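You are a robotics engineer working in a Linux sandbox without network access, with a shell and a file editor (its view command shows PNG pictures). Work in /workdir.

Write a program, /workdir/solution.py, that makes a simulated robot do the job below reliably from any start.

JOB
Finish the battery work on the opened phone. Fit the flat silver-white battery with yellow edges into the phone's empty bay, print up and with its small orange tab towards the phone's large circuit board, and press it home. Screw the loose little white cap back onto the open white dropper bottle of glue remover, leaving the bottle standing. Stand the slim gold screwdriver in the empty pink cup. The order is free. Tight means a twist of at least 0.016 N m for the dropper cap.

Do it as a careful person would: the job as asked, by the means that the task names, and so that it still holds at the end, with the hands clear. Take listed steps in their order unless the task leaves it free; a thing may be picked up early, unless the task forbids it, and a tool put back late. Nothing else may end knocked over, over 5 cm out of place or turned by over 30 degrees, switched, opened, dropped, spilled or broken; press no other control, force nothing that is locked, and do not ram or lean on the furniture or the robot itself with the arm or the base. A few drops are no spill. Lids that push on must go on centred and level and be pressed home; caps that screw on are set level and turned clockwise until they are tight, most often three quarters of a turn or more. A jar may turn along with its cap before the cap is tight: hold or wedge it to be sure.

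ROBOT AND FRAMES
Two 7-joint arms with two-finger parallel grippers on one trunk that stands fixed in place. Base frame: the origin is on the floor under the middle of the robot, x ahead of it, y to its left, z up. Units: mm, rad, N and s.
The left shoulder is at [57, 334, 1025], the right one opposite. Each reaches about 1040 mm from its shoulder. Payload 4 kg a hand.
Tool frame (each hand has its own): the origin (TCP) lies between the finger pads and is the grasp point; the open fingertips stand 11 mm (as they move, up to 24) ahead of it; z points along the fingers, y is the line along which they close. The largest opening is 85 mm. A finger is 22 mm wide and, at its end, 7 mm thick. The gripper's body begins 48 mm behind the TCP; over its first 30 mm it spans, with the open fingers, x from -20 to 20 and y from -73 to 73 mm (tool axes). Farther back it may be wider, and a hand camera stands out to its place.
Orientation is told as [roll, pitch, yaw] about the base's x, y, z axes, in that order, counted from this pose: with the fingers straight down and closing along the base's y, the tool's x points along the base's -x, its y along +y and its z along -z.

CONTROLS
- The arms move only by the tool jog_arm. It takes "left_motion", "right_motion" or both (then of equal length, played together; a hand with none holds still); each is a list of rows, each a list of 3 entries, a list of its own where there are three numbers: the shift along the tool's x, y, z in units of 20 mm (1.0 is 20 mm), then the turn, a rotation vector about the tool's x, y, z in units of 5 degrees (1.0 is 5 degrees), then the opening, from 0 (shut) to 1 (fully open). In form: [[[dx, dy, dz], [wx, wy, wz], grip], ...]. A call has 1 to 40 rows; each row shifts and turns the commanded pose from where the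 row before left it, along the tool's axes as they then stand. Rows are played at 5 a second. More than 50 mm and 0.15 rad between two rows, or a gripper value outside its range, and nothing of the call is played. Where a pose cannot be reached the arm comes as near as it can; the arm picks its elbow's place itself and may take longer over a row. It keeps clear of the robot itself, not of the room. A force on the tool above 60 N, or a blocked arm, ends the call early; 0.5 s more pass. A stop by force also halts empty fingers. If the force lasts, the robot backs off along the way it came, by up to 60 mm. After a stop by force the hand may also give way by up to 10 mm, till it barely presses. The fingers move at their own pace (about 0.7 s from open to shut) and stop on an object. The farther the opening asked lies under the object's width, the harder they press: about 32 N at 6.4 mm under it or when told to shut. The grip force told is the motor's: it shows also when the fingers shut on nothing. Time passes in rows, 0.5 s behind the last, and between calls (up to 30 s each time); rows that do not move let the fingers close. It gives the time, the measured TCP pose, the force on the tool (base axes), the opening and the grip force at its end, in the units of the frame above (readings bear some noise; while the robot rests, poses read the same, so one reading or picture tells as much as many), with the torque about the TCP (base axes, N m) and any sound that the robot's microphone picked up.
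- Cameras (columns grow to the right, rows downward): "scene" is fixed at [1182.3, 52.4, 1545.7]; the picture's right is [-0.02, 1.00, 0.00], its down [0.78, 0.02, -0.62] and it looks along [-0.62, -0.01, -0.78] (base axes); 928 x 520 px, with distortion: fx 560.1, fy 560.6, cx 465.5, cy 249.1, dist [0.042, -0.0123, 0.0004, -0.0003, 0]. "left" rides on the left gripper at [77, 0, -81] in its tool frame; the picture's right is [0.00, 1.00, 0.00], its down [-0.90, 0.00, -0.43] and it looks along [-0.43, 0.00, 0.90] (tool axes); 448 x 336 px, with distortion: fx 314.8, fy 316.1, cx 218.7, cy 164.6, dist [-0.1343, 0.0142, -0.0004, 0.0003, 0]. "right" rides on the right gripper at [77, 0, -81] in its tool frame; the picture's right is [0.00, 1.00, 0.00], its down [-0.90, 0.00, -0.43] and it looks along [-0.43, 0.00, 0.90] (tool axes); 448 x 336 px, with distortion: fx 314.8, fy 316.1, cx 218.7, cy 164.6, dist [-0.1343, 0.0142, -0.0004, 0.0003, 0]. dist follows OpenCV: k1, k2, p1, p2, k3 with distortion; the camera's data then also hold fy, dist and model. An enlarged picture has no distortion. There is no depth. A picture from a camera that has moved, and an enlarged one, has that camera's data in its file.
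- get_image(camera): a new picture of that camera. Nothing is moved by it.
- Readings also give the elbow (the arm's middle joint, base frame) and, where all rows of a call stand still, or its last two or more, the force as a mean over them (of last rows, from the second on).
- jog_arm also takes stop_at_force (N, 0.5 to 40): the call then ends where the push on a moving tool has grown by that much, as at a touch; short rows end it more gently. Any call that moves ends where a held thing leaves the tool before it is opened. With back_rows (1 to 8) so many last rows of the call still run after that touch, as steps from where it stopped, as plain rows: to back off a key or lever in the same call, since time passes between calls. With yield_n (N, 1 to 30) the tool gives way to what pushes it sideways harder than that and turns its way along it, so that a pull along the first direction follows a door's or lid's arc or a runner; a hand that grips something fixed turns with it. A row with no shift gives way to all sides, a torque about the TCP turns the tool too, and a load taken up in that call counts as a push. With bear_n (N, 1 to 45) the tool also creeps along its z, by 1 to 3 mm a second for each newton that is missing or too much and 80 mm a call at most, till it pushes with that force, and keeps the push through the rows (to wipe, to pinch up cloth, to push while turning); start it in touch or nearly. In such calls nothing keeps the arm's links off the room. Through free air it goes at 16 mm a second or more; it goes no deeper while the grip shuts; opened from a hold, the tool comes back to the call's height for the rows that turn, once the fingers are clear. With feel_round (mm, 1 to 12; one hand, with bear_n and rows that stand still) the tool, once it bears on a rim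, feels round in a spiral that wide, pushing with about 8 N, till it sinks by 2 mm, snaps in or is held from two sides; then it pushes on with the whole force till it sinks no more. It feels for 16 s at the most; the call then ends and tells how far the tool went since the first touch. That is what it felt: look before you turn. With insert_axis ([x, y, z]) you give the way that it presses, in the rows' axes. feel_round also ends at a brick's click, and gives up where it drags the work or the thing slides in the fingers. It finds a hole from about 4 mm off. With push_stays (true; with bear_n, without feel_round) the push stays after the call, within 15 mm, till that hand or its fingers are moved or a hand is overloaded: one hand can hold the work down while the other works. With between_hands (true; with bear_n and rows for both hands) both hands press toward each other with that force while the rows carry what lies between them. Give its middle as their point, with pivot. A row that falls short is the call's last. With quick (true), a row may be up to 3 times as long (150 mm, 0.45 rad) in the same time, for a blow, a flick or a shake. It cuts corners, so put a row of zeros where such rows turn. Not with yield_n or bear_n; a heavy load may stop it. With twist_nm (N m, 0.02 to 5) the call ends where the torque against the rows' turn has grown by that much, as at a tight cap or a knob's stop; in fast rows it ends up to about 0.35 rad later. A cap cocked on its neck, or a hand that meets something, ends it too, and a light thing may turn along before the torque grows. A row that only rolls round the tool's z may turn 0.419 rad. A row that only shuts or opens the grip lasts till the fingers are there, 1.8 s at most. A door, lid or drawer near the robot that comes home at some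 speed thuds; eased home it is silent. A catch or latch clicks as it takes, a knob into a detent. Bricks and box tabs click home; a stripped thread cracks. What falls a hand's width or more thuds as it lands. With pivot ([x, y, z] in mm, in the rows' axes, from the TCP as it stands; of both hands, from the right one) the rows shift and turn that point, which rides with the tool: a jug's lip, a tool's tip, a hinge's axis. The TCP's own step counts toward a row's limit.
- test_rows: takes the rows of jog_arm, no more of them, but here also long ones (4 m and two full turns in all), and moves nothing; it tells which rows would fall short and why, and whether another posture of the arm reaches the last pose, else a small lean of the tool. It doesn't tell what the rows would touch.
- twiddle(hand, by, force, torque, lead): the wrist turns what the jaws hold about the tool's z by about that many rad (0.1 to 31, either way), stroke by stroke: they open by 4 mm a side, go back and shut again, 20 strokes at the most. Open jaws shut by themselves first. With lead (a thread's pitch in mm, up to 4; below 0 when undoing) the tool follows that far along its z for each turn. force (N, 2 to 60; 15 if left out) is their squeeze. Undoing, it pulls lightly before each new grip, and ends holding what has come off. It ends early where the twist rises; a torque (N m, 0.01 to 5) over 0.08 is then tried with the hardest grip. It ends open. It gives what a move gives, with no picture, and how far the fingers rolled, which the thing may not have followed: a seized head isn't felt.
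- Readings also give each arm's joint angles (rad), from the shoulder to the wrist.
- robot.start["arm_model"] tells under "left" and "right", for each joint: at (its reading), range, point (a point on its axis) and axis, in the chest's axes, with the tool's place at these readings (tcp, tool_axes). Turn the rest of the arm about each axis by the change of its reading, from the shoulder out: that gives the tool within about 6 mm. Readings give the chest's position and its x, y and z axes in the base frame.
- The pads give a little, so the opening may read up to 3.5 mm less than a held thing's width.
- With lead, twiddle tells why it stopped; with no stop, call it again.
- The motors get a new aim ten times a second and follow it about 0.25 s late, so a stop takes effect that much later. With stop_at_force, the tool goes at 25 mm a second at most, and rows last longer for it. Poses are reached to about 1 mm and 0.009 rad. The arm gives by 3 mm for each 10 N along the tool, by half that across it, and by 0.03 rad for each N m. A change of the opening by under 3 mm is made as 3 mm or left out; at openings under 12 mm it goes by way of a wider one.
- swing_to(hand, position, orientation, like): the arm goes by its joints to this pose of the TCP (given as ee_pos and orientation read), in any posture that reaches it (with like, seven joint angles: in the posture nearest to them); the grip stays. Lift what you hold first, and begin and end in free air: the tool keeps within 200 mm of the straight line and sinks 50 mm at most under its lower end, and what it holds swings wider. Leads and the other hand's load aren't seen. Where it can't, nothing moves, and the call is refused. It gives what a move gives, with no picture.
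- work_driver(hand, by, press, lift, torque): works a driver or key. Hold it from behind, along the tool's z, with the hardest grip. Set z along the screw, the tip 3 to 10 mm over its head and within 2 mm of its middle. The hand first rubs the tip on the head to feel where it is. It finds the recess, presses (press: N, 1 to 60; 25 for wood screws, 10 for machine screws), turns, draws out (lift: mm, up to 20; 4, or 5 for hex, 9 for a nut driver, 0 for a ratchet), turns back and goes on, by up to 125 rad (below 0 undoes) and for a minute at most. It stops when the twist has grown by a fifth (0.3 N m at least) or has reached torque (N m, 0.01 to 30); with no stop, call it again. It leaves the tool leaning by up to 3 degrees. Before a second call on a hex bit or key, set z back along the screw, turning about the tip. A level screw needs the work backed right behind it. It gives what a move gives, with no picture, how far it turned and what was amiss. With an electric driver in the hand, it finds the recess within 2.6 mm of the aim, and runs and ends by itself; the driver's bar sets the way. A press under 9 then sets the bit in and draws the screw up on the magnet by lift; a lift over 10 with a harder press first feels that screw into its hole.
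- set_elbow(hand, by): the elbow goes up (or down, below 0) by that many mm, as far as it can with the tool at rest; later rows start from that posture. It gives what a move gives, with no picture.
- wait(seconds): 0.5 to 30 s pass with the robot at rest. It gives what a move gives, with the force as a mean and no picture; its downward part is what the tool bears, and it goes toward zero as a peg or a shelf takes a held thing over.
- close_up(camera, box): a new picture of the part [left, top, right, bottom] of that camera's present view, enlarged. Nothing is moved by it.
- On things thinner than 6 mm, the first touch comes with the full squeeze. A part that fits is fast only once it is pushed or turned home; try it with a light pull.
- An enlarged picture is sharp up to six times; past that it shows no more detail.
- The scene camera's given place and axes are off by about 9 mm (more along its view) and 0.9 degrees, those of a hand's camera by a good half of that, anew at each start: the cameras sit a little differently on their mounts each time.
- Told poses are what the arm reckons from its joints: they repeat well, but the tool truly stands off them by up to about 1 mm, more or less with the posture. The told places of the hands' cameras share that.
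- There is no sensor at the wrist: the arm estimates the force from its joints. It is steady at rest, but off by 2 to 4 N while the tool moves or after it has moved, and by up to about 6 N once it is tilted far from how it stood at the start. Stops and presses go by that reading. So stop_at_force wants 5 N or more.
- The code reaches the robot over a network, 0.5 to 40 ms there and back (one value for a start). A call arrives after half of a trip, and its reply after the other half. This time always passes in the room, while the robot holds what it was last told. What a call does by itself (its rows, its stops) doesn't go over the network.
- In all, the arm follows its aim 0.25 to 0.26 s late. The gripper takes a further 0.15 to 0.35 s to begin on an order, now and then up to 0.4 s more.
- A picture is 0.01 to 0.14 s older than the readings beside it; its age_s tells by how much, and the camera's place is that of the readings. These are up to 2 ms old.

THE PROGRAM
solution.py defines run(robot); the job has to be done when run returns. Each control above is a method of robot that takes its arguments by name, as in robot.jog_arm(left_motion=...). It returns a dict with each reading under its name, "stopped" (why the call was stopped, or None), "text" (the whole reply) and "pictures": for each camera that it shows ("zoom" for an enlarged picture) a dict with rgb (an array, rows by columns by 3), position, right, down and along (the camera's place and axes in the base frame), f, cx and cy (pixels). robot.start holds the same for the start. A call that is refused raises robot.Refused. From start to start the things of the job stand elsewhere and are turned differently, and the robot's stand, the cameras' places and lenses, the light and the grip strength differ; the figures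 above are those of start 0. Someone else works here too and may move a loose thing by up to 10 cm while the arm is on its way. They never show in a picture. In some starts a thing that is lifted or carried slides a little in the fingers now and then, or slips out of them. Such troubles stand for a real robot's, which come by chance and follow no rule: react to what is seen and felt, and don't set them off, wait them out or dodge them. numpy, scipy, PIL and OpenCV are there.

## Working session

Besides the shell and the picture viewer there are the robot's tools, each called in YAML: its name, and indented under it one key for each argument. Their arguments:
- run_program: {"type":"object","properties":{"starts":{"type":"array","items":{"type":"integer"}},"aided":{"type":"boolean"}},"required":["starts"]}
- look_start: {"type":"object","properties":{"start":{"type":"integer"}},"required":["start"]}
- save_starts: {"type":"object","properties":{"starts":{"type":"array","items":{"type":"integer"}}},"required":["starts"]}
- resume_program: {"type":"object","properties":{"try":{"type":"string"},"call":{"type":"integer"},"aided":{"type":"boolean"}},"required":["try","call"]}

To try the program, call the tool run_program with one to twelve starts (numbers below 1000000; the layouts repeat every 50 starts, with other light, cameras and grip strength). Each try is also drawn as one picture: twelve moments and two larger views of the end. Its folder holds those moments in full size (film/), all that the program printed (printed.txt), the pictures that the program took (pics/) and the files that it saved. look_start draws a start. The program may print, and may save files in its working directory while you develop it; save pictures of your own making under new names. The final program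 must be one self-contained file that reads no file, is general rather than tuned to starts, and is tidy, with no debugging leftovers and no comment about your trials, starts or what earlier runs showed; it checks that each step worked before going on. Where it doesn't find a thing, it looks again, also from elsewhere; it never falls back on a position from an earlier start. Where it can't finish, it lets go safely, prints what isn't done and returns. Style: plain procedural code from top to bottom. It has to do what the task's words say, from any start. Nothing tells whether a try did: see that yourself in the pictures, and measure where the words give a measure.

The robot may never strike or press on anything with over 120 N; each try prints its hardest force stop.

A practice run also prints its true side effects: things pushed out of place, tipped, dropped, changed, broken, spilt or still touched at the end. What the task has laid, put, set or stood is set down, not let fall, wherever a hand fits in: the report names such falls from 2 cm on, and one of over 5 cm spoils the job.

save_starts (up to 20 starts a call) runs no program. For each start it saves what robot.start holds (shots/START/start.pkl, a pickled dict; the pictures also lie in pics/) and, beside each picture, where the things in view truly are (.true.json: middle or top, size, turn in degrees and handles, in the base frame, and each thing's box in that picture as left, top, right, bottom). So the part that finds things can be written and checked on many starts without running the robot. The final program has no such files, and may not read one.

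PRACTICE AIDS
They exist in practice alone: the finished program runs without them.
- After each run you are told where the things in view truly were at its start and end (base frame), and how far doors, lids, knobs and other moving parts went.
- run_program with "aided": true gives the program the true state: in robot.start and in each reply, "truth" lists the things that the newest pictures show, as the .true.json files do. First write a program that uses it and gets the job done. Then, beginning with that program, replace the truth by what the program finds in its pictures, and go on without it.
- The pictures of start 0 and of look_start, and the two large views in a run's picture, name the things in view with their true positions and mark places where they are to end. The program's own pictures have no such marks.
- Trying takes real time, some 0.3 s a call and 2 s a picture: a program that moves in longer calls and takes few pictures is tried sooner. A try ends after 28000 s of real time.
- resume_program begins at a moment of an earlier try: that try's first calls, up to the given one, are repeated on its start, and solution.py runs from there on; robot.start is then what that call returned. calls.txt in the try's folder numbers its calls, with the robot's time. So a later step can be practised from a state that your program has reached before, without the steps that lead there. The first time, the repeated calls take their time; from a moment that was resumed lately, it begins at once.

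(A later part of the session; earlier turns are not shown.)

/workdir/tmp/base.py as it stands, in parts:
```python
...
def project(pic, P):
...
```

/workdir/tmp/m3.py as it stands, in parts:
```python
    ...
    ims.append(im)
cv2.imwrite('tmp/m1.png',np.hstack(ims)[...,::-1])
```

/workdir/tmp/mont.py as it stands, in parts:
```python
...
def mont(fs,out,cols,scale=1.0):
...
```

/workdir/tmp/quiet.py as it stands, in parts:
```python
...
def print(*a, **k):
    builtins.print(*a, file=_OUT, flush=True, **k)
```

```bash
cd /workdir; cat tmp/vis.py; cat tmp/e10.py
```

```text
def axes(pic):
    A=np.column_stack([pic['right'],pic['down'],pic['along']])
    U,_,V=np.linalg.svd(A); return U@V
def corrected(pic,d):
    A=axes(pic); q=dict(pic); q['position']=pic['position']+A@d[3:]; A=A@rot(d[:3])
    q['right'],q['down'],q['along']=A.T; return q
def normalized(pic,uv):
    uv=np.asarray(uv,float).reshape(-1,2)
    K=np.array([[pic['f'],0,pic['cx']],[0,pic.get('fy',pic['f']),pic['cy']],[0,0,1]])
    return cv2.undistortPointsIter(uv[:,None],K,np.asarray(pic.get('dist',np.zeros(5)),float),None,None,(3,20,1e-9))[:,0]
def rays(pic,uv):
    n=normalized(pic,uv); d=np.c_[n,np.ones(len(n))]@np.array([pic['right'],pic['down'],pic['along']])
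    return d/np.linalg.norm(d,axis=1)[:,None]
def on_plane(pic,uv,z):
    d=rays(pic,uv); return pic['position']+d*((z-pic['position'][2])/d[:,2])[:,None]
def plan_view(pic,c,half,z,res):
    n=int(2*half/res); g=(np.arange(n)-(n-1)/2)*res
    P=np.stack(np.broadcast_arrays(c[0]-g[:,None],c[1]-g[None,:],z),-1)
    uv=project(pic,P).astype(np.float32)
    d=P-pic['position']; ok=(d@pic['along'])>0.7*np.linalg.norm(d,axis=-1)
    H,W=pic['rgb'].shape[:2]
    ok&=(uv[...,0]>2)&(uv[...,0]<W-3)&(uv[...,1]>2)&(uv[...,1]<H-3)
    ok&=~((uv[...,1]>205)&(np.abs(uv[...,0]-pic['cx'])>85))
    return cv2.remap(pic['rgb'],uv[...,0],uv[...,1],cv2.INTER_CUBIC),ok,uv
def triangulate(C,D):
    M=np.eye(3)-D[:,:,None]*D[:,None,:]
    return np.linalg.solve(M.sum(0),np.einsum('nij,nj->i',M,C))
def tracks(pics,c,z=765):
    V=[plan_view(p,c,170,z,0.6) for p in pics]
    G=[cv2.cvtColor(v[0],cv2.COLOR_RGB2GRAY) for v in V]
    ok=[cv2.erode(v[1].astype(np.uint8),np.ones((25,25),np.uint8)) for v in V]
    pts=cv2.goodFeaturesToTrack(G[0],150,0.02,10,mask=ok[0],blockSize=7)[:,0].astype(int)
    obs=[];r=11;s=30
    for k,(x,y) in enumerate(pts):
        if min(x,y)<r+s or max(x,y)>=len(G[0])-r-s: continue
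        T=G[0][y-r:y+r+1,x-r:x+r+1]; o=[(0,V[0][2][y,x])]
        for i in range(1,len(pics)):
            m=cv2.matchTemplate(G[i][y-r-s:y+r+s+1,x-r-s:x+r+s+1],T,cv2.TM_CCOEFF_NORMED)
            _,best,_,(a,b)=cv2.minMaxLoc(m)
            if best<0.85 or min(a,b)==0 or max(a,b)==2*s or not ok[i][y+b-s,x+a-s]: continue
            fa=0.5*(m[b,a-1]-m[b,a+1])/(m[b,a-1]-2*best+m[b,a+1]); fb=0.5*(m[b-1,a]-m[b+1,a])/(m[b-1,a]-2*best+m[b+1,a])
            u=[cv2.getRectSubPix(np.ascontiguousarray(V[i][2][...,j]),(1,1),(x+a-s+fa,y+b-s+fb))[0,0] for j in (0,1)]
            o.append((i,u))
        if len(o)>=3: obs.append(o)
    return obs
def calibrate(pics,c,sp=0.3,sr=0.0007,verbose=True):
    obs=tracks(pics,c)
    n=len(pics);N=len(obs)
    X=np.zeros((N,n,3));W=np.zeros((N,n))
    X[...,2]=1
    for k,o in enumerate(obs):
        for i,u in o: X[k,i,:2]=normalized(pics[i],u)[0];W[k,i]=1
    X/=np.linalg.norm(X,axis=-1,keepdims=True)
    A=np.array([axes(p) for p in pics]);C0=np.array([p['position'] for p in pics])
    def errs(x,W):
        e=x[6:].reshape(n,6)
        B=A@Rot.from_rotvec(e[:,:3]).as_matrix()@rot(x[:3]);C=C0+A@x[3:6]+e[:,3:]
        D=np.einsum('nij,knj->kni',B,X)
        M=(np.eye(3)-D[...,None]*D[...,None,:])
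        MW=M*W[...,None,None]
        P=np.linalg.solve(MW.sum(1)+1e-9*np.eye(3),np.einsum('knij,nj->ki',MW,C)[...,None])[...,0]
        d=P[:,None]-C
        return np.einsum('knij,knj->kni',M,d)/np.linalg.norm(d,axis=-1,keepdims=True)*315,P
    x=np.zeros(6+6*n);pr=np.r_[[0.01]*3,[5]*3,([sr]*3+[sp]*3)*n]
    w=W.copy()
    for sc in [4,2,1,0.6,0.5,0.5]:
        f=lambda x:np.r_[(errs(x,w)[0]*np.sqrt(w)[...,None]).ravel()/0.3,x/pr]
        sol=least_squares(f,x,x_scale=pr,max_nfev=4);x=sol.x
        for _ in range(3):
            e=np.linalg.norm(errs(x,w)[0],axis=-1)
            w=W/(1+(e/sc)**2)**2
    P=errs(x,w)[1]
    if verbose:
        sd=np.sqrt(np.diag(np.linalg.inv(sol.jac.T@sol.jac)))
        print('tracks',N,'obs',W.sum(0),'inl',((e<0.7)&(W>0)).sum(0),'med',np.median(e[W>0]).round(2))
        print('rot deg',np.degrees(x[:3]).round(2),'t',x[3:6].round(2),'sd',np.degrees(sd[:3]).round(2),sd[3:6].round(2))
        if verbose>1: print(np.c_[np.degrees(x[6:].reshape(n,6)[:,:3]),x[6:].reshape(n,6)[:,3:]].round(2))
    return x[:6],P[(w>0.4).sum(1)>=3],x[6:].reshape(n,6)

def sample(img, uv):
    uv = np.asarray(uv, np.float32)
    return cv2.remap(img, uv[..., 0], uv[..., 1], cv2.INTER_LINEAR, borderMode=cv2.BORDER_REPLICATE)
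def in_view(pic, uv, margin=2):
    H, W = pic['rgb'].shape[:2]
    return (uv[..., 0] > margin) & (uv[..., 0] < W - 1 - margin) & (uv[..., 1] > margin) & (uv[..., 1] < H - 1 - margin)
def edge_normals(pic, X, T, O):
    u = project(pic, X)
    t = project(pic, X + 0.1 * T) - u
    n = np.stack([-t[..., 1], t[..., 0]], -1) / (np.linalg.norm(t, axis=-1, keepdims=True) + 1e-9)
    return u, n * np.where(((project(pic, X + 0.1 * O) - u) * n).sum(-1, keepdims=True) < 0, -1, 1)
def fit_edges(pics, model, channel, p, R, slack, reaches, step=0.08, verbose=False):
    imgs = [cv2.GaussianBlur(channel(q['rgb'].astype(np.float32)), (0, 0), 1.0) for q in pics]
    x = np.zeros(6); slack = np.asarray(slack, float)
    p0, R0_ = np.array(p, float), R
    place = lambda x: (p0 + R0_ @ x[:3], R0_ @ rot(x[3:]))
    for reach in reaches:
        p, R = place(x)
        seen = []; total = 0
        for q, img in zip(pics, imgs):
            X, T, O = model(R.T @ (q['position'] - p))
            u, n = edge_normals(q, X @ R.T + p, T @ R.T, O @ R.T)
            px = q['f'] / np.linalg.norm(q['position'] - p)
            s = np.arange(-reach * px - 2, reach * px + 2.01, 0.5)
            ok = in_view(q, u, 4)
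            total += ok.sum()
            v = sample(img, u[:, None] + s[None, :, None] * n[:, None])
            g = v[:, 8:] - v[:, :-8]; s = s[4:-4]
            j = (g * (1 - 0.5 * (s / s[0]) ** 2)).argmax(1); i = np.arange(len(j))
            top = g[i, j]
            w = np.clip(g - 0.6 * top[:, None], 0, None) * (np.abs(np.arange(len(s)) - j[:, None]) < 7)
            ok &= top > step
            d = (w * s).sum(1) / (w.sum(1) + 1e-9)
            seen.append((q, X[ok], (u + d[:, None] * n)[ok], n[ok], px))
        def gaps(x):
            p, R = place(x)
            return np.concatenate([((project(q, X @ R.T + p) - u) * n).sum(1) / px for q, X, u, n, px in seen])
        scale = max(0.12, reach / 5)
        for _ in range(3):
            w = 1 / (1 + (gaps(x) / scale) ** 2)
            x = least_squares(lambda x: np.r_[gaps(x) * w / 0.3, x / slack], x, x_scale=slack, max_nfev=3).x
    e = np.abs(gaps(x))
    p, R = place(x)
    if verbose: print('  fit', p.round(2), np.degrees(Rot.from_matrix(R).as_euler('xyz')).round(2), 'in', round((e < 0.3).sum() / max(total, 1), 2), 'of', total, 'med', np.median(e).round(3) if len(e) else None)
    return p, R, (e < 0.3).sum() / max(total, 1)
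def outline(x0, x1, half, nx, ny):
    X, T, O = [], [], []
    for s in (1, -1):
        for a in (np.arange(nx) + 0.5) / nx:
            X.append([x0 + (x1 - x0) * a, s * half, 0]); T.append([1, 0, 0]); O.append([0, s, 0])
        for a in (np.arange(ny) + 0.5) / ny:
            X.append([x1 if s > 0 else x0, (2 * a - 1) * half * 0.95, 0]); T.append([0, 1, 0]); O.append([s, 0, 0])
    return np.array(X), np.array(T, float), np.array(O, float)
def joined(*parts):
    return tuple(np.concatenate(a) for a in zip(*parts))
def strip_model(eye):
    return outline(-43.75, 43.75, 8.0, 30, 15)
def bands_model(eye):
    return joined(outline(38.6, 41.5, 30.5, 4, 16), outline(-41.5, -38.0, 30.5, 4, 16))
def lightness(rgb):
    return np.log(rgb.mean(2) + 30)
def not_yellow(rgb):
    return (rgb[..., 2] + 20) / (rgb[..., :2].mean(2) + 20)
MOUNT = {}
def look(robot, h, P=None, size=None, tag=''):
    pic = snap(robot, h, tag=tag) if P is None else None
    if P is not None:
        base = dict(robot.start['pictures'][h]); p, R = pose(h)
        base['position'] = p + R @ CAM_AT; base['right'] = R[:, 1]; base['along'] = R @ CAM_ALONG; base['down'] = np.cross(base['along'], base['right'])
        base = corrected(base, MOUNT[h])
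        half = min(223, max(38, size / 2 * 315 / np.linalg.norm(base['position'] - P) * 4 / 3))
        pic = zs(robot, h, base, P, half, tag)
    return corrected(pic, MOUNT[h]) if h in MOUNT else pic
def zrot(deg):
    return rot([0, 0, math.radians(deg)])
def calib(robot, o):
    h = 'left'; pics = []
    for T, hd, tl, rl, d in [((830, 40), -10, 35, 0, 260), ((830, 150), 15, 45, 0, 220), ((820, 70), -20, 25, 45, 190), ((830, -40), -45, 40, 0, 220), ((830, 60), -20, 70, 0, 200), ((830, 100), -20, 45, -45, 300)]:
        viewf(robot, h, np.array([*T, 765]) + o, lean(hd, tl, rl), d)
        pics.append(snap(robot, h, tag='cal'))
    MOUNT[h] = calibrate(pics, np.array([830, 40]) + o[:2], verbose=1)[0]
def run(robot):
    try: run1(robot)
    finally: dump()
def run1(robot):
    note(robot.start); h = 'left'
    o = np.array(truth(robot, 'opened phone')['centre']) - [851, -37, 772]
    swing(robot, h, [600, 200, 1000], lean(-10, 25))
    calib(robot, o)
    ph, Rp = np.array([838.4, -35.9, 769.0]) + o, zrot(-9) @ rot([0, -0.063, 0])
    viewf(robot, h, ph, lean(-9, 42), 175)
    q = look(robot, h, ph, 110, 'phone')
    ph, Rp, _ = fit_edges([q], strip_model, lightness, ph, Rp, [5, 5, 5, .005, .1, .1], [3, 1.5, 0.7, 0.5], verbose=True)
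    ba, Rb = np.array([810, 85, 767.]) + o, np.eye(3)
    viewf(robot, h, ba, lean(0, 38), 175)
    q = look(robot, h, ba, 110, 'bat')
    ba, Rb, _ = fit_edges([q], bands_model, not_yellow, ba, Rb, [5, 5, .5, .01, .01, .1], [3, 1.5, 0.7, 0.5], verbose=True)
    R = lean(math.degrees(math.atan2(Rb[1, 0], Rb[0, 0])), 38)
    fly(robot, h, ba + [0, 0, 8] - corner(R, 76), R, 76)
    go(robot, h, ba + [0, 0, -12] - corner(R, 76), step=1, stop_at_force=5, tag='')
    floor = (pose(h)[0] + corner(pose(h)[1], S['last']['left_gripper_width']))[2]
    print('mat', floor, 'battery top', ba[2])
    g = np.array([ba[0], ba[1], floor + 0.8]) + Rb @ [1.5, 0, 0] - corner(R, 62.5)
    settle(robot, h, g, R)
    go(robot, h, grip=52, still=4)
    p, Rm = pose(h)
    q = look(robot, h, ba + [15, 0, 0], 80, 'held')
    b1, R1, _ = fit_edges([q], bands_model, not_yellow, ba, Rb, [3, 3, .3, .01, .01, .1], [3, 1.5, 0.7, 0.5], verbose=True)
    print('in hand', Rm.T @ (b1 - p), np.degrees(Rot.from_matrix(Rm.T @ R1).as_euler('xyz')))
    hb, hR = Rm.T @ (b1 - p), Rm.T @ R1
    r = go(robot, h, g + [0, 0, 18], still=2, step=8)
    if r['stopped']: return
    Rt = Rp @ hR.T
    seat = ph + Rp @ [-1.45, 0, 4.0]
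    r = go(robot, h, seat + Rp[:, 2] * 12 - Rt @ hb, Rt, still=2, step=12)
    if r['stopped']: return
    p, Rm = pose(h)
    q = look(robot, h, seat + [15, 0, 14], 80, 'held')
    b1, R1, _ = fit_edges([q], bands_model, not_yellow, p + Rm @ hb, Rm @ hR, [3, 3, 0.3, .01, .05, .1], [3, 1.5, 0.7, 0.5], verbose=True)
    print('in hand', Rm.T @ (b1 - p), np.degrees(Rot.from_matrix(Rm.T @ R1).as_euler('xyz')))
    settle(robot, h, seat + Rp[:, 2] * 7 - Rt @ hb)
    go(robot, h, cmd(h)[0] - Rp[:, 2] * 12, step=0.7, stop_at_force=5)
    print('battery rel seat', Rp.T @ (pose(h)[0] + pose(h)[1] @ hb - seat))
    look(robot, h, seat + [15, 0, 0], 80, 'held')
    r = go(robot, h, grip=72, still=3)
    viewf(robot, h, ph, lean(-9, 42), 175)
    q = look(robot, h, ph, 110, 'held')
    b1, R1, _ = fit_edges([q], bands_model, not_yellow, seat, Rp, [5, 5, 5, .1, .1, .1], [3, 1.5, 0.7, 0.5], verbose=True)
    print('battery rel seat', Rp.T @ (b1 - seat), np.degrees(rotvec(Rp.T @ R1)), truth(robot, 'phone battery', S['last']))
    R = lean(-9, 42)
    fly(robot, h, seat + [0, 0, 10] - corner(R, 0), R, 0)
    go(robot, h, cmd(h)[0] - [0, 0, 16], step=1, stop_at_force=5, tag='')
    print('touch', (pose(h)[0] + corner(pose(h)[1], 0) - seat))
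    for f in (8, 15, 22, 30, 38):
        r = note(robot.jog_arm(left_motion=[[[0, 0, 0], [0, 0, 0], 0]] * 10, bear_n=f, insert_axis=list(R.T @ -Rp[:, 2]), push_stays=True))
        print('   ', f, (pose(h)[0] + corner(pose(h)[1], 0) - seat).round(2), r['left_ft_force'], r['stopped'], sounds(r), r['clock'])
    CMD[h] = pose(h)
    go(robot, h, pose(h)[0] + [0, 0, 45], step=5, still=2)
    CMD[h] = pose(h)
    viewf(robot, h, ph, lean(-9, 42), 175, grip=85)
    q = look(robot, h, ph, 110, 'held')
    b1, R1, _ = fit_edges([q], bands_model, not_yellow, seat, Rp, [5, 5, 5, .1, .1, .1], [3, 1.5, 0.7, 0.5], verbose=True)
    print('battery rel seat', Rp.T @ (b1 - seat), np.degrees(rotvec(Rp.T @ R1)), truth(robot, 'phone battery', S['last']))
```

```bash
cd /workdir; cat tmp/e11.py; echo -------; cat tmp/e13.py; echo -------; cat tmp/e15.py; echo ------; cat tmp/capl.py; cat tmp/e8.py; cat tmp/show.py tmp/mont.py
```

```text
def calibr(robot, o):
    h = 'right'; pics = []
    for T, hd, tl, rl, d in [((830, -40), 10, 30, -60, 270), ((830, 30), 30, 40, -90, 240), ((810, -110), 10, 25, -90, 200), ((830, -60), 20, 45, -130, 260), ((830, -60), 15, 65, -45, 210), ((830, -80), 10, 45, -10, 310)]:
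        viewf(robot, h, np.array([*T, 765]) + o, lean(hd, tl, rl), d, tag='v')
        pics.append(snap(robot, h, tag='cal'))
    MOUNT[h] = calibrate(pics, np.array([830, -40]) + o[:2], verbose=1)[0]
def run(robot):
    try: run1(robot)
    finally: dump()
def tt(tag):
    print(tag, [(t['name'][:9], t['centre'], t['yaw'], t['tilt']) for t in S['last']['truth'] if t['name'] in ('precision screwdriver', 'pen cup')])
def run1(robot):
    note(robot.start); h = 'right'
    o = np.array(truth(robot, 'opened phone')['centre']) - [851, -37, 772]
    sd = np.array([775, -153, 767.]) + o
    cup = np.array(truth(robot, 'cup')['top'])
    sc = robot.start['pictures']['scene']
    swing(robot, h, [600, -150, 1050], lean(10, 25, -70))
    calibr(robot, o)
    for hd, tl, rl, d in [(10, 55, -20, 180), (0, 20, -90, 180)]:
        viewf(robot, h, sd, lean(hd, tl, rl), d, tag='v')
        look(robot, h, sd, 110, 'sd'); look(robot, h, cup + [0, 0, 30], 110, 'sd')
    R = lean(0, 20, -90); w = 19
    g = sd + [0, -43, 0]
    p = g - R[:, 2] * (tip(12) - 2.0)
    fly(robot, h, p - 70 * R[:, 2], R, w, tag='pre')
    settle(robot, h, p - 12 * R[:, 2])
    go(robot, h, cmd(h)[0] + 22 * R[:, 2], step=1, stop_at_force=5)
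    p1, R1 = pose(h)
    print('low corner', p1 + R1 @ [0, -w / 2 - 7, tip(w)], 'sd in tool', R1.T @ (g - p1), tip(12))
    look(robot, h, tag='g'); zs(robot, 'scene', sc, sd, 78, 's')
    go(robot, h, grip=0, still=4); tt('gripped')
    look(robot, h, tag='g')
    r = go(robot, h, cmd(h)[0] - 20 * R[:, 2], step=5, still=2); tt('lifted')
    look(robot, h, tag='g')
    r = go(robot, h, cmd(h)[0] + [-30, 0, 80], step=12, still=2); tt('lifted')
    tipv = np.array([96.0, 0, tip(12) - 2])
    R = lean(12, 65, 180); fw = unit([R[0, 2], R[1, 2], 0])
    r = go(robot, h, cup + [0, 0, 80] - R @ tipv, R, step=12, turn=0.08, still=2); tt('over')
    look(robot, h, tag='g'); zs(robot, 'scene', sc, sd, 78, 's')
    if r['stopped']: return
    r = go(robot, h, cup + [0, 0, 6] - 12 * fw - R @ tipv, step=8, still=2); tt('in')
    go(robot, h, cmd(h)[0] - [0, 0, 14], step=1, stop_at_force=5); tt('down')
    look(robot, h, tag='g'); zs(robot, 'scene', sc, sd, 78, 's')
    go(robot, h, grip=30, still=4); tt('open')
    go(robot, h, cmd(h)[0] - 50 * R[:, 2], still=4); tt('back')
    look(robot, h, tag='g'); zs(robot, 'scene', sc, sd, 78, 's')
-------
NAMES = ('phone battery', 'opened phone', 'dropper cap', 'glue remover bottle', 'precision screwdriver', 'pen cup')
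SEEN = {}
def upd():
    for t in S['last'].get('truth') or []:
        if t['name'] in NAMES and not (t['name'] == 'dropper cap' and t['centre'][0] - S.get('o', [0])[0] > 985):
            old = SEEN.get(t['name'])
            if old and t['name'] != S.get('held') and np.linalg.norm(np.subtract(old['centre'], t['centre'])) > 6:
                print('   MOVED', t['name'], old['centre'], old['yaw'], '->', t['centre'], t['yaw'], t['tilt'], 't', S['last']['clock'], 'tcp', pose(S['h'])[0])
            SEEN[t['name']] = t
def see(robot, h):
    r = robot.get_image(camera=h); S['last']['truth'] = r['truth']; upd()
def C(n): return np.array(SEEN[n]['centre'], float)
def held(tag, h):
    upd(); t = SEEN[S['held']]; p, R = pose(h); r = S['last']
    print('  ', tag, 'inhand', (R.T @ (C(S['held']) - p)).round(0), t['centre'], t['yaw'], t['tilt'], 'w', r[h + '_gripper_width'], (r['stopped'] or '')[:60], sounds(r) or '', r['clock'])
    return 'left the tool' in (r['stopped'] or '') or r[h + '_gripper_width'] < 3
def run(robot):
    note(robot.start); S['h'] = 'left'
    S['o'] = np.array(truth(robot, 'opened phone')['centre']) - [851, -37, 772]; upd()
    swing(robot, 'left', [600, 200, 1000], lean(-10, 25))
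    for f in (cap, battery):
        S['held'] = None
        f(robot)
def battery(robot):
    h = 'left'; o = S['o']
    viewf(robot, h, np.array([830, 60, 765]) + o, lean(0, 38), 330); see(robot, h)
    for i in range(2):
        yaw = SEEN['phone battery']['yaw'] + 90
        ba = C('phone battery') - zrot(yaw) @ [5.5, 0, 0]; ba[2] = 763.4
        R = lean(yaw, 38); g = ba - corner(R, 62.5)
        fly(robot, h, g + [0, 0, 20], R, 76); c = C('phone battery'); see(robot, h)
        if np.linalg.norm(c - C('phone battery')) < 3: break
    fly(robot, h, g, step=8)
    go(robot, h, grip=52, still=4, tag=''); S['held'] = 'phone battery'; held('grip', h)
    go(robot, h, g + [0, 0, 30], still=2, step=8, tag='')
    if not held('lift', h):
        t = C('opened phone') + [-13, 1, 25]; R = lean(-9, 41)
        for a in (0.5, 1):
            go(robot, h, (1 - a) * (g + [0, 0, 30]) + a * (t - corner(R, 62.5)), R, step=12, still=2, tag='')
            if held('carry', h): break
        else:
            see(robot, h)
            go(robot, h, cmd(h)[0] - [0, 0, 28], step=2, stop_at_force=5, tag=''); held('down', h)
    go(robot, h, grip=72, still=3, tag=''); held('open', h)
    fly(robot, h, cmd(h)[0] + [0, 0, 80])
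def cap(robot):
    h = 'left'; o = S['o']
    viewf(robot, h, np.array([820, 200, 765]) + o, lean(-8, 38), 300); see(robot, h)
    for i in range(2):
        c = C('dropper cap'); c[2] = SEEN['dropper cap']['foot_top_z'][0] - 0.5
        R = lean(-8, 35); fw = unit([R[0, 2], R[1, 2], 0])
        g = c + [0, 0, 2.0] - 0.5 * fw - corner(R, 13)
        fly(robot, h, g + [0, 0, 45], R, 28); c0 = C('dropper cap'); see(robot, h)
        if np.linalg.norm(c0 - C('dropper cap')) < 3: break
    fly(robot, h, g, step=8)
    go(robot, h, grip=0, still=4, tag=''); S['held'] = 'dropper cap'; held('grip', h)
    off = c - pose(h)[0]
    go(robot, h, g + [0, 0, 52], step=8, still=2, tag='')
    if not held('lift', h):
        b = C('glue remover bottle'); b[2] = 759.5
        go(robot, h, b + [0, 0, 50] - off, step=12, still=2, tag='')
        if not held('carry', h):
            see(robot, h); settle(robot, h, b + [0, 0, 47] - off); held('settled', h)
            go(robot, h, cmd(h)[0] - [0, 0, 16], step=1, stop_at_force=5, tag=''); held('down', h)
    go(robot, h, grip=28, still=3, tag=''); held('open', h)
    fly(robot, h, cmd(h)[0] + [0, 0, 80])
def driver(robot):
    h = S['h'] = 'right'; o = S['o']
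    swing(robot, h, [600, -150, 1050], lean(10, 25, -70))
    viewf(robot, h, np.array([790, -140, 765]) + o, lean(0, 20, -90), 260); see(robot, h)
    for i in range(2):
        sd = C('precision screwdriver'); yaw = SEEN['precision screwdriver']['yaw']
        R = lean(yaw, 13, -90); w = 16
        g = sd + zrot(yaw) @ [0, -36, 0]
        p = g - R[:, 2] * (tip(9) - 1.5)
        fly(robot, h, p - 70 * R[:, 2], R, w); see(robot, h)
        if np.linalg.norm(sd - C('precision screwdriver')) < 3: break
    fly(robot, h, p - 10 * R[:, 2], step=12)
    go(robot, h, cmd(h)[0] + 22 * R[:, 2], step=1, stop_at_force=5, tag='')
    p1, R1 = pose(h)
    print('low corner', (p1 + R1 @ [0, -w / 2 - 7, tip(w)]).round(1), 'q4', S['last']['right_joint angles'][3])
    go(robot, h, cmd(h)[0] - [0, 0, 1.5], still=1, tag='')
    go(robot, h, grip=0, still=4, tag=''); S['held'] = 'precision screwdriver'; held('grip', h)
    go(robot, h, cmd(h)[0] - 20 * R[:, 2], step=5, still=2, tag='')
    if held('lift', h): return
    go(robot, h, cmd(h)[0] + [-30, 0, 80], step=12, still=2, tag='')
    if held('lift', h): return
    cup = C('pen cup'); cup[2] = 767
    tipv = np.array([89.0, 0, tip(9) - 1.5])
    R = lean(12, 65, 180); fw = unit([R[0, 2], R[1, 2], 0])
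    go(robot, h, cup + [0, 0, 80] - R @ tipv, R, step=12, turn=0.08, still=2, tag='')
    if held('over', h): return
    go(robot, h, cup + [0, 0, 6] - 12 * fw - R @ tipv, step=8, still=2, tag=''); held('in', h)
    go(robot, h, cmd(h)[0] - [0, 0, 14], step=1, stop_at_force=5, tag=''); held('down', h)
    go(robot, h, grip=30, still=4, tag=''); held('open', h)
    go(robot, h, cmd(h)[0] - 50 * R[:, 2], still=4, tag=''); held('back', h)
-------
NAMES = ('phone battery', 'opened phone', 'dropper cap', 'glue remover bottle', 'precision screwdriver', 'pen cup')
SEEN = {}
def upd():
    for t in S['last'].get('truth') or []:
        if t['name'] in NAMES and not (t['name'] == 'dropper cap' and t['centre'][0] - S.get('o', [0])[0] > 985):
            old = SEEN.get(t['name'])
            if old and t['name'] != S.get('held') and np.linalg.norm(np.subtract(old['centre'], t['centre'])) > 6:
                print('   MOVED', t['name'], old['centre'], old['yaw'], '->', t['centre'], t['yaw'], t['tilt'], 't', S['last']['clock'], 'tcp', pose(S['h'])[0])
            SEEN[t['name']] = t
def see(robot, h):
    r = robot.get_image(camera=h); S['last']['truth'] = r['truth']; upd()
def C(n): return np.array(SEEN[n]['centre'], float)
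def held(tag, h):
    upd(); t = SEEN[S['held']]; p, R = pose(h); r = S['last']
    print('  ', tag, 'inhand', (R.T @ (C(S['held']) - p)).round(0), t['centre'], t['yaw'], t['tilt'], 'w', r[h + '_gripper_width'], (r['stopped'] or '')[:60], sounds(r) or '', r['clock'])
    return 'left the tool' in (r['stopped'] or '') or r[h + '_gripper_width'] < 3

def run(robot):
    note(robot.start); S['h'] = h = 'right'
    S['o'] = o = np.array(truth(robot, 'opened phone')['centre']) - [851, -37, 772]; upd()
    swing(robot, h, [600, -150, 1050], lean(10, 25, -70))
    viewf(robot, h, np.array([790, -140, 765]) + o, lean(0, 20, -90), 260); see(robot, h)
    S['held'] = 'precision screwdriver'
    for k in range(5):
        sd = C('precision screwdriver'); yaw = SEEN['precision screwdriver']['yaw']
        if np.linalg.norm(sd - o - [775, -153, 767]) > 6 or abs(yaw) > 5: break
        R = lean(yaw, 13 if o[0] > 0 else 7, -90); w = 15
        g = sd + zrot(yaw) @ [0, -47, 0]
        p = g - R[:, 2] * (tip(9) - 4)
        fly(robot, h, p - 70 * R[:, 2], R, w)
        fly(robot, h, p - 10 * R[:, 2], step=12)
        go(robot, h, cmd(h)[0] + 22 * R[:, 2], step=1, stop_at_force=5, tag='')
        p1, R1 = pose(h)
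        print('low corner', (p1 + R1 @ [0, -w / 2 - 7, tip(w)]).round(1), 'q4', S['last']['right_joint angles'][3])
        go(robot, h, cmd(h)[0] - [0, 0, 0.5], still=1, tag='')
        go(robot, h, grip=0, still=4, tag=''); held('grip', h)
        p = cmd(h)[0]
        for d in ([-4, 0, 15], [-4, 25, 25], [-4, 25, 60], [-4, 0, 30], [-4, 25, 30], [-4, 25, 60], [-4, 0, 15], [0, 0, 1.5]):
            go(robot, h, p + d, step=8, still=2, tag='')
            if held(str(d), h): break
        go(robot, h, grip=w, still=3, tag=''); upd()
------
def shots(robot, P, tag):
    sc = robot.start['pictures']['scene']
    u = project(sc, P)
    snap(robot, 'scene', [u[0] - 50, u[1] - 28, u[0] + 50, u[1] + 28], 's')
    snap(robot, 'left', [219 - 50, 240 - 37, 219 + 50, 240 + 38], 'h')
    print(tag, [(t['name'], t['centre'], t.get('yaw'), t.get('tilt')) for t in LOG[-1]['truth'] if t['name'] in ('dropper cap', 'glue remover bottle')])
def turn_about(robot, h, P, deg, n, **kw):
    p0, Ra = cmd(h)
    rows = []
    p, R = p0, Ra
    for i in range(n):
        Q = rot([0, 0, math.radians(deg) / n])
        p1, R1 = P + Q @ (p - P), Q @ R
        rows += rows_between(p, R, p1, R1, S[h], 50, 0.15)
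        p, R = p1, R1
    r = note(robot.jog_arm(**{h + '_motion': rows}, **kw))
    CMD[h] = pose(h) if r['stopped'] else (p, R)
    return r

def tr(tag=''):
    r = S['last']; h = 'left'
    T = [(t['centre'], t.get('yaw'), t.get('tilt')) for t in r['truth'] if t['name'] in ('dropper cap', 'glue remover bottle') and t['centre'][0] < 990]
    ex = {k: v for k, v in r.items() if not k.startswith(('left', 'right', 'chest', 'stopped')) and k not in ('text', 'pictures', 'truth', 'clock', 'stopped')}
    print(tag, T, 'z', pose(h)[0][2], 'F', r[h + '_ft_force'], 'T', r[h + '_ft_torque'], r['stopped'] or '', ex or '')
def run(robot):
    note(robot.wait(seconds=0.5))
    h = 'left'; S[h] = 24 / 85
    bot = np.array([867.7, 222.0, 759.5])
    def place(hd):
        R = lean(hd, 35); fw = unit([R[0, 2], R[1, 2], 0])
        return bot + [0, 0, 39.5] - 0.5 * fw - corner(R, 13), R
    snap(robot, 'left')
    p, R = place(22)
    settle(robot, h, p, R)
    for tw in [0.03, 0.06, 0.12]:
        turn_about(robot, h, bot, -5, 3)
        turn_about(robot, h, bot, -35, 14, twist_nm=tw); tr('free twist %.2f' % tw); print(S['last']['left_orientation'])
        go(robot, h, p, R, tag='', step=5, turn=0.05)
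    go(robot, h, grip=8, still=3, tag=''); tr('gripped')
    turn_about(robot, h, bot, -5, 3)
    r = go(robot, h, still=12, bear_n=14, insert_axis=list(cmd(h)[1].T @ [0, 0, -1.0]), push_stays=True); tr('bear')
    print(r['text'][-500:])
    note(robot.wait(seconds=1)); tr('wait')
    for tw in [0.03, 0.06]:
        p0, R0_ = cmd(h)
        w = R0_.T @ [0, 0, -math.radians(2.5)]
        r = note(robot.jog_arm(left_motion=[[[0, 0, 0], list(np.degrees(w) / 5), S[h]]] * 8, pivot=list(R0_.T @ (bot + [0, 0, 43] - p)), bear_n=14, insert_axis=list(R0_.T @ [0, 0, -1.0]), push_stays=True, twist_nm=tw))
        CMD[h] = pose(h); tr('twist %.2f' % tw); print(S['last']['left_orientation'], pose(h)[0])
    for d in [(0, -1), (0, 1), (-1, 0), (1, 0)]:
        R0_ = cmd(h)[1]
        r = note(robot.jog_arm(left_motion=[[list(R0_.T @ [d[0] / 20, d[1] / 20, 0]), [0, 0, 0], S[h]]] * 16 + [[[0, 0, 0], [0, 0, 0], S[h]]] * 2, bear_n=14, insert_axis=list(R0_.T @ [0, 0, -1.0]), push_stays=True))
        tr('slide %s' % (d,)); print(pose(h)[0])
    CMD[h] = pose(h)
    go(robot, h, cmd(h)[0] + [0, 0, 8], still=2, tag=''); tr('up'); print(pose(h)[0])
import pickle,sys,cv2
sys.path.insert(0,'/workdir/tmp')
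from mont import mont
L=pickle.load(open(sys.argv[1]+'/log.pkl','rb'))
tags=sys.argv[2].split(',')
ims=[l['pic']['rgb'][...,::-1].copy() for l in L if l['tag'] in tags]
if len(sys.argv)>6: ims=eval('ims['+sys.argv[6]+']')
mont(ims,'/workdir/tmp/'+sys.argv[5]+'.png',int(sys.argv[3]),float(sys.argv[4]))
print(len(ims))
import cv2,numpy as np,sys
def mont(fs,out,cols,scale=1.0):
    ims=[]
    for f in fs:
        im=cv2.imread(f) if isinstance(f,str) else f
        if scale!=1: im=cv2.resize(im,None,fx=scale,fy=scale,interpolation=cv2.INTER_AREA if scale<1 else cv2.INTER_CUBIC)
        ims.append(im)
    H=max(i.shape[0] for i in ims);W=max(i.shape[1] for i in ims)
    rows=(len(ims)+cols-1)//cols
    M=np.zeros((rows*H,cols*W,3),np.uint8)
    for k,i in enumerate(ims):
        M[k//cols*H:k//cols*H+i.shape[0],k%cols*W:k%cols*W+i.shape[1]]=i
    cv2.imwrite(out,M)
if __name__=='__main__':
    mont(sys.argv[4:],sys.argv[1],int(sys.argv[2]),float(sys.argv[3]))
```

View /workdir/start0/pics/000_scene.png

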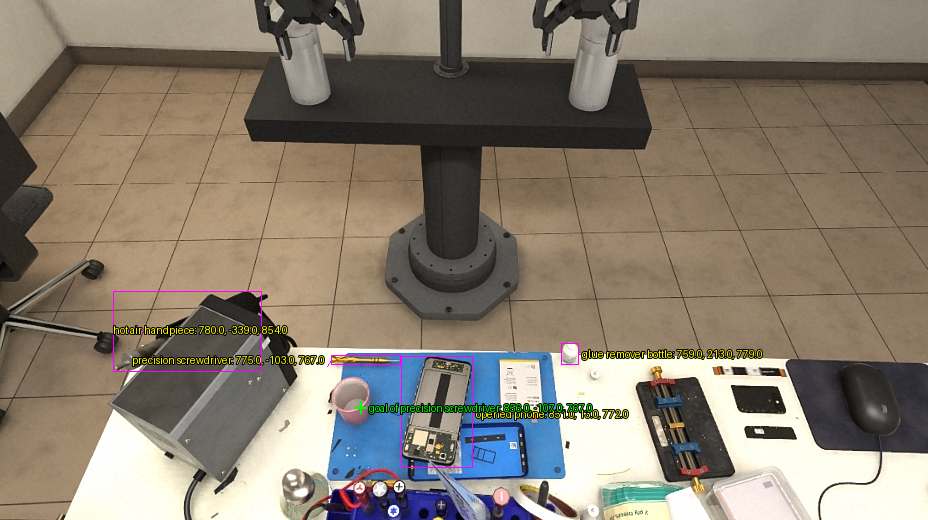

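```bash
cd /workdir; cat shots/1/pics/000_scene.true.json | head -c 5000; ls shots/1/pics
```

```text
{"time_s": 0.0, "things": [{"name": "opened phone", "centre": [851.0, -37.0, 772.0], "size": [75.0, 162.0, 7.0], "yaw": -99.0, "tilt": 4, "foot_top_z": [763.0, 781.0], "box": [471, 344, 585, 446]}, {"name": "glue remover bottle", "centre": [864.0, 225.0, 779.0], "size": [23.0, 23.0, 38.0], "yaw": 62.0, "tilt": 0, "foot_top_z": [760.0, 798.0], "box": [603, 262, 620, 283]}, {"name": "precision screwdriver", "centre": [775.0, -153.0, 767.0], "size": [12.0, 12.0, 106.0], "yaw": 0.0, "tilt": 90, "foot_top_z": [760.0, 775.0], "box": [412, 399, 460, 464]}, {"name": "cup", "top": [825.0, -160.0, 767.0], "size": [27.0, 27.0], "yaw": -90.0}, {"name": "temperature down key", "centre": [793.0, -273.0, 868.0], "handles": [[792.0, -272.0, 868.0]], "moves": "slides", "axis": [0.91, -0.41, 0.0], "now": -0.0, "shut_open": [0.0, 2.0]}, {"name": "temperature up key", "centre": [783.0, -295.0, 868.0], "handles": [[782.0, -294.0, 868.0]], "moves": "slides", "axis": [0.91, -0.41, 0.0], "now": -0.0, "shut_open": [0.0, 2.0]}, {"name": "air flow dial", "centre": [783.0, -282.0, 834.0], "handles": [[782.0, -281.0, 834.0]], "moves": "turns", "axis": [0.91, -0.41, 0.0], "pivot": [789.0, -284.0, 834.0], "now": 120.0, "shut_open": [0.0, 240.0]}, {"name": "hot air handpiece", "centre": [780.0, -389.0, 854.0], "size": [45.0, 45.0, 234.0], "yaw": -108.0, "tilt": 57, "foot_top_z": [769.0, 939.0], "box": [272, 501, 314, 523]}, {"name": "pen cup", "centre": [825.0, -160.0, 793.0], "size": [51.0, 50.0, 60.0], "yaw": -90.0, "tilt": 0, "foot_top_z": [763.0, 823.0], "box": [445, 421, 485, 470]}, {"name": "charging port board", "centre": [782.0, -26.0, 768.0], "size": [48.0, 14.0, 2.0], "yaw": -99.0, "tilt": 4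, "foot_top_z": [766.0, 770.0], "box": [476, 349, 504, 376]}, {"name": "glue wad", "centre": [831.0, -194.0, 763.0], "size": [16.0, 30.0, 8.0], "yaw": -91.0, "tilt": 7, "foot_top_z": [757.0, 769.0], "box": [447, 469, 465, 488]}, {"name": "near clamp screw", "centre": [786.0, 293.0, 772.0], "handles": [[783.0, 293.0, 772.0]], "moves": "turns", "axis": [0.99, 0.13, 0.0], "pivot": [798.0, 295.0, 772.0], "now": -0.0, "shut_open": [-3240.0, 3240.0], "box": [582, 222, 594, 232]}, {"name": "hot air station", "centre": [838.0, -351.0, 843.0], "size": [153.0, 196.0, 167.0], "yaw": -114.0, "tilt": 0, "foot_top_z": [760.0, 927.0], "box": [315, 471, 428, 523]}, {"name": "volume key", "centre": [858.0, -100.0, 764.0], "size": [14.0, 7.0, 2.0], "yaw": -90.0, "tilt": 0, "foot_top_z": [763.0, 765.0], "box": [504, 428, 512, 435]}, {"name": "dropper cap", "centre": [790.0, 200.0, 770.0], "size": [14.0, 13.0, 21.0], "yaw": -90.0, "tilt": 0, "foot_top_z": [760.0, 781.0], "box": [560, 260, 568, 271]}, {"name": "earthing lead", "centre": [744.0, -350.0, 701.0], "corners": [[768.0, -315.0, 726.0], [750.0, -318.0, 684.0], [731.0, -386.0, 666.0], [738.0, -389.0, 691.0]], "top_z": 776.0}]}000_left.json
000_left.png
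000_left.true.json
000_right.json
000_right.png
000_right.true.json
000_scene.json
000_scene.png
000_scene.true.json
```

```bash
cd /workdir; mkdir -p src; cat > tmp/t_mat.py <<'EOF'
import sys,pickle,json
exec(open('/workdir/tmp/base.py').read()); exec(open('/workdir/tmp/vis.py').read())
sys.path.insert(0,'/workdir/tmp')
from mont import mont
ims=[]
for k in range(40):
    st=pickle.load(open(f'shots/{k}/start.pkl','rb')); pic=st['pictures']['scene']
    T={t['name']:t for t in json.load(open(f'shots/{k}/pics/000_scene.true.json'))['things']}
    ph=np.array(T['opened phone']['centre']) if 'opened phone' in T else None
    g=np.arange(-300,300,1.5)
    P=np.stack(np.broadcast_arrays(850-g[60:-60,None],-g[None,:]*1.3+40,761.),-1)
    uv=project(pic,P).astype(np.float32)
    im=cv2.remap(pic['rgb'],uv[...,0],uv[...,1],cv2.INTER_LINEAR)
    cv2.putText(im,str(k),(3,15),0,0.5,(255,0,0),2)
    ims.append(im[...,::-1].copy())
mont(ims[:20],'tmp/m1.png',4,1.0)
mont(ims[20:],'tmp/m2.png',4,1.0)
EOF
python3 tmp/t_mat.py
```

```text
(no output)
```

View /workdir/tmp/m1.png

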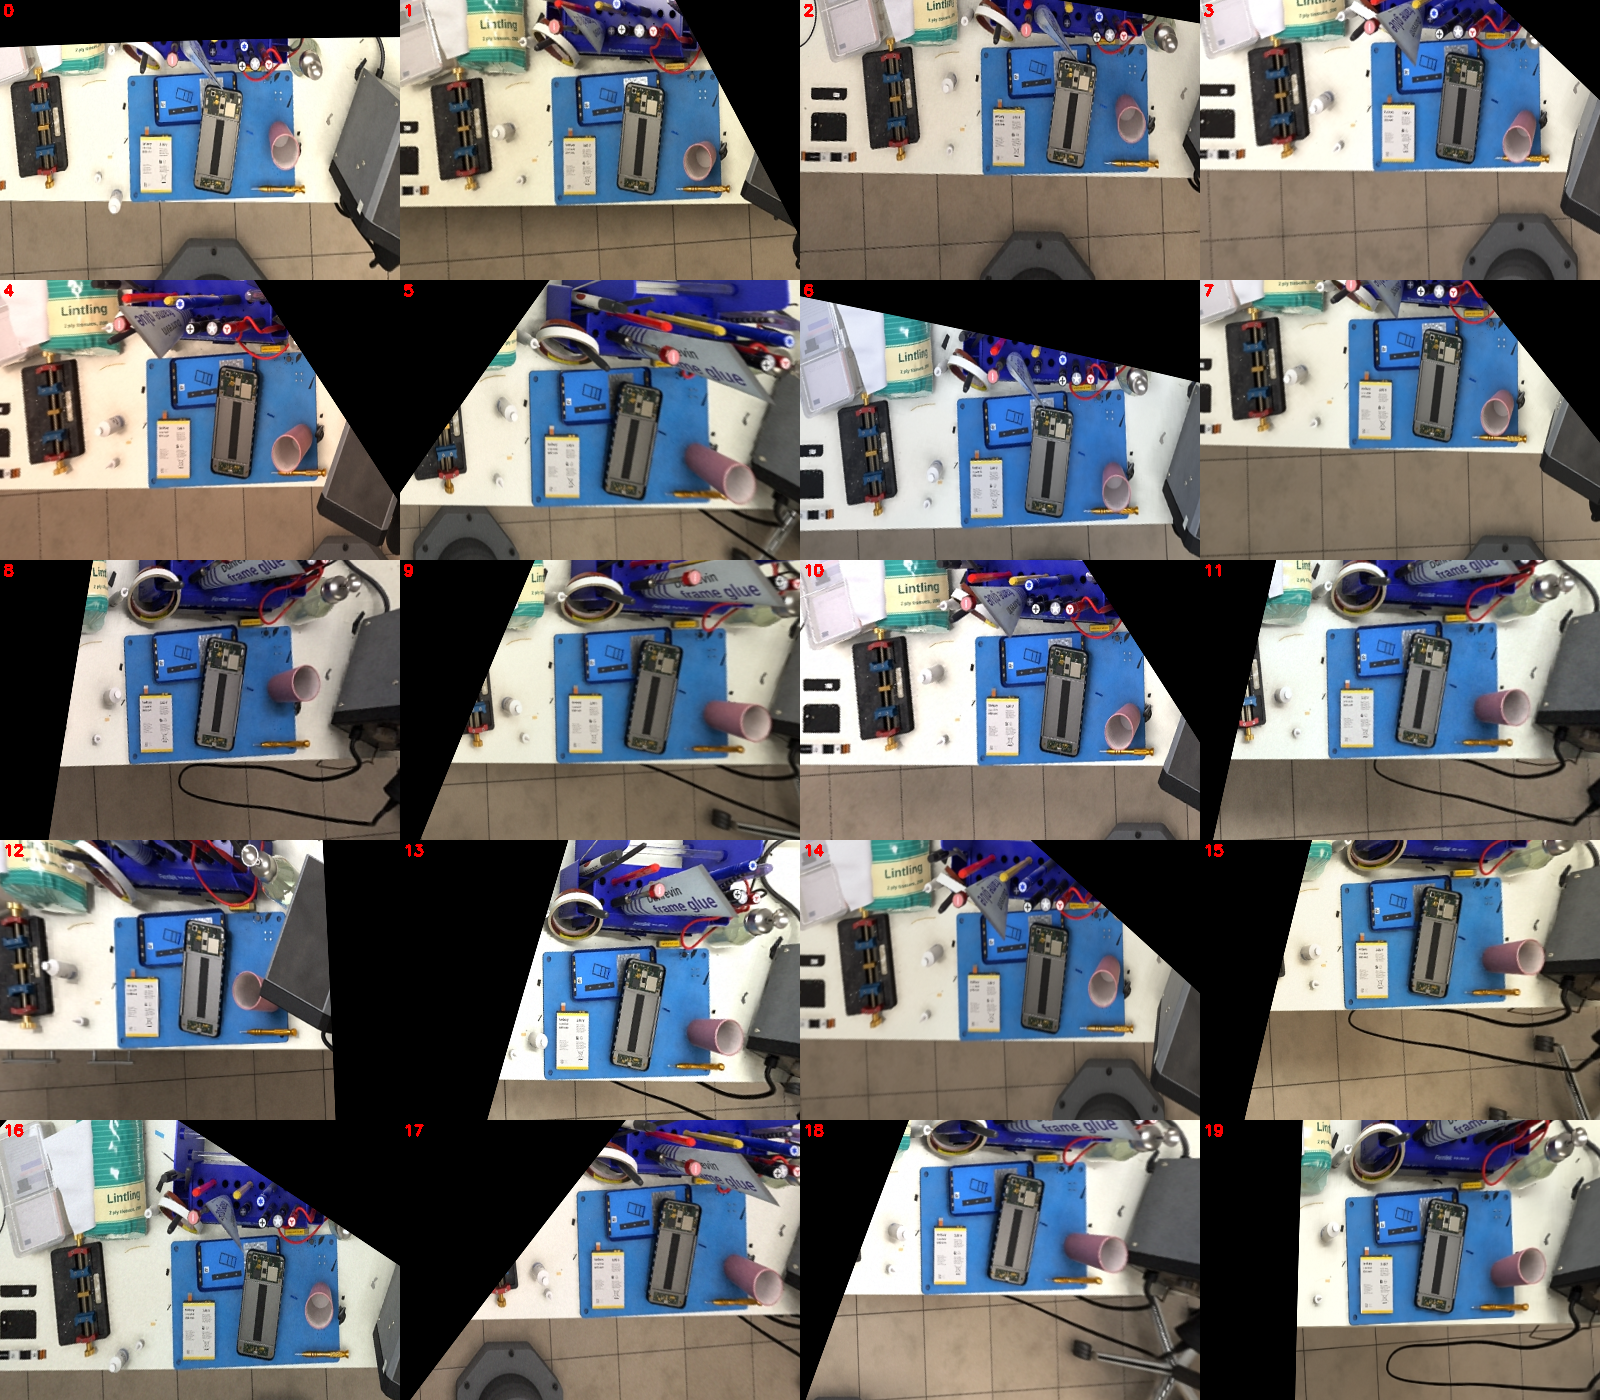

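```bash
cd /workdir; cat > tmp/t_lay.py <<'EOF'
import json,numpy as np,glob
for k in range(40):
    T={}
    for f in glob.glob(f'shots/{k}/pics/*.true.json'):
        for t in json.load(open(f))['things']:
            if t['name']=='dropper cap' and 'opened phone' in T and t['centre'][0]-T['opened phone']['centre'][0]>100: continue
            T.setdefault(t['name'],t)
    o=np.array(T['opened phone']['centre'])-[851,-37,772]
    f=lambda n:(np.array(T[n].get('centre',T[n].get('top')))-o).astype(int)[:2].tolist() if n in T else None
    print(k,o.astype(int).tolist(),'bottle',f('glue remover bottle'),'cup',f('cup') or f('pen cup'),'cap',f('dropper cap'),'bat',f('phone battery'),'sd',f('precision screwdriver'))
EOF
python3 tmp/t_lay.py
```

```text
0 [0, 50, 0] bottle [759, 163] cup [856, -157] cap None bat None sd [775, -153]
1 [0, 0, 0] bottle [864, 225] cup [825, -160] cap [790, 200] bat None sd [775, -153]
2 [50, -50, 0] bottle [894, 200] cup [857, -143] cap [790, 200] bat None sd [775, -153]
3 [50, -50, 0] bottle [859, 224] cup [825, -160] cap None bat None sd [775, -153]
4 [0, 0, 0] bottle [848, 195] cup [825, -160] cap None bat None sd [775, -153]
5 [0, 50, 0] bottle [894, 190] cup [825, -160] cap [790, 200] bat [817, 85] sd [775, -153]
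6 [-50, 0, 0] bottle [841, 182] cup [825, -160] cap None bat None sd [775, -153]
7 [50, 0, 0] bottle [862, 230] cup [825, -160] cap [790, 200] bat [817, 85] sd [775, -153]
8 [0, 50, 0] bottle [852, 173] cup [858, -154] cap [790, 200] bat [817, 85] sd [775, -153]
9 [0, 0, 0] bottle [838, 231] cup [825, -160] cap [790, 200] bat [817, 85] sd [775, -153]
10 [0, -50, 0] bottle [890, 214] cup [825, -160] cap [790, 200] bat [817, 85] sd [775, -153]
11 [0, 50, 0] bottle [845, 230] cup [825, -160] cap [790, 200] bat [817, 85] sd [775, -153]
12 [0, 50, 0] bottle [864, 225] cup [825, -160] cap None bat None sd [775, -153]
13 [-50, 0, 0] bottle [812, 157] cup [825, -160] cap [790, 200] bat [817, 85] sd [775, -153]
14 [0, 0, 0] bottle [885, 179] cup [862, -160] cap [790, 200] bat None sd [775, -153]
15 [50, 0, 0] bottle [838, 213] cup [825, -160] cap [790, 200] bat None sd [775, -153]
16 [-50, -50, 0] bottle [772, 235] cup [861, -152] cap [790, 200] bat [817, 85] sd [775, -153]
17 [0, -50, 0] bottle [826, 219] cup [825, -160] cap [790, 200] bat [817, 85] sd [775, -153]
18 [50, 50, 0] bottle [847, 192] cup [825, -160] cap [790, 200] bat None sd [775, -153]
19 [0, 0, 0] bottle [888, 180] cup [825, -160] cap [790, 200] bat None sd [775, -153]
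20 [-50, 50, 0] bottle [856, 211] cup [825, -160] cap None bat None sd [775, -153]
21 [-50, 0, 0] bottle [775, 233] cup [825, -160] cap [790, 200] bat None sd [775, -153]
22 [50, 0, 0] bottle [840, 204] cup [825, -160] cap None bat None sd [775, -153]
23 [0, 0, 0] bottle [888, 170] cup [825, -160] cap [790, 200] bat [817, 85] sd [775, -153]
24 [0, 0, 0] bottle [779, 165] cup [825, -160] cap [790, 200] bat None sd [775, -153]
25 [0, -50, 0] bottle [885, 225] cup [825, -160] cap [790, 200] bat [817, 85] sd [775, -153]
26 [-50, 0, 0] bottle [893, 215] cup [825, -160] cap [790, 200] bat None sd [775, -153]
27 [0, 0, 0] bottle [855, 234] cup [842, -158] cap [790, 200] bat [817, 85] sd [775, -153]
28 [0, 0, 0] bottle [842, 198] cup [867, -142] cap [790, 200] bat [817, 85] sd [775, -153]
29 [50, -50, 0] bottle [865, 174] cup [825, -160] cap [790, 200] bat [817, 85] sd [775, -153]
30 [0, 0, 0] bottle [858, 188] cup [825, -160] cap None bat None sd [775, -153]
31 [0, -50, 0] bottle [862, 182] cup [833, -151] cap None bat None sd [775, -153]
32 [-50, 0, 0] bottle [870, 200] cup [847, -150] cap [790, 200] bat None sd [775, -153]
33 [0, 0, 0] bottle [842, 208] cup [845, -148] cap [790, 200] bat [817, 85] sd [775, -153]
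34 [50, 0, 0] bottle [887, 203] cup [835, -146] cap [790, 200] bat [817, 85] sd [775, -153]
35 [0, -50, 0] bottle [762, 254] cup [852, -157] cap [790, 200] bat [817, 85] sd [775, -153]
36 [50, 50, 0] bottle [794, 157] cup [848, -148] cap None bat None sd [775, -153]
37 [0, 0, 0] bottle [821, 197] cup [855, -150] cap [790, 200] bat [817, 85] sd [775, -153]
38 [-50, -50, 0] bottle [841, 196] cup [825, -160] cap None bat None sd [775, -153]
39 [50, -50, 0] bottle [855, 171] cup [825, -160] cap None bat None sd [775, -153]
```

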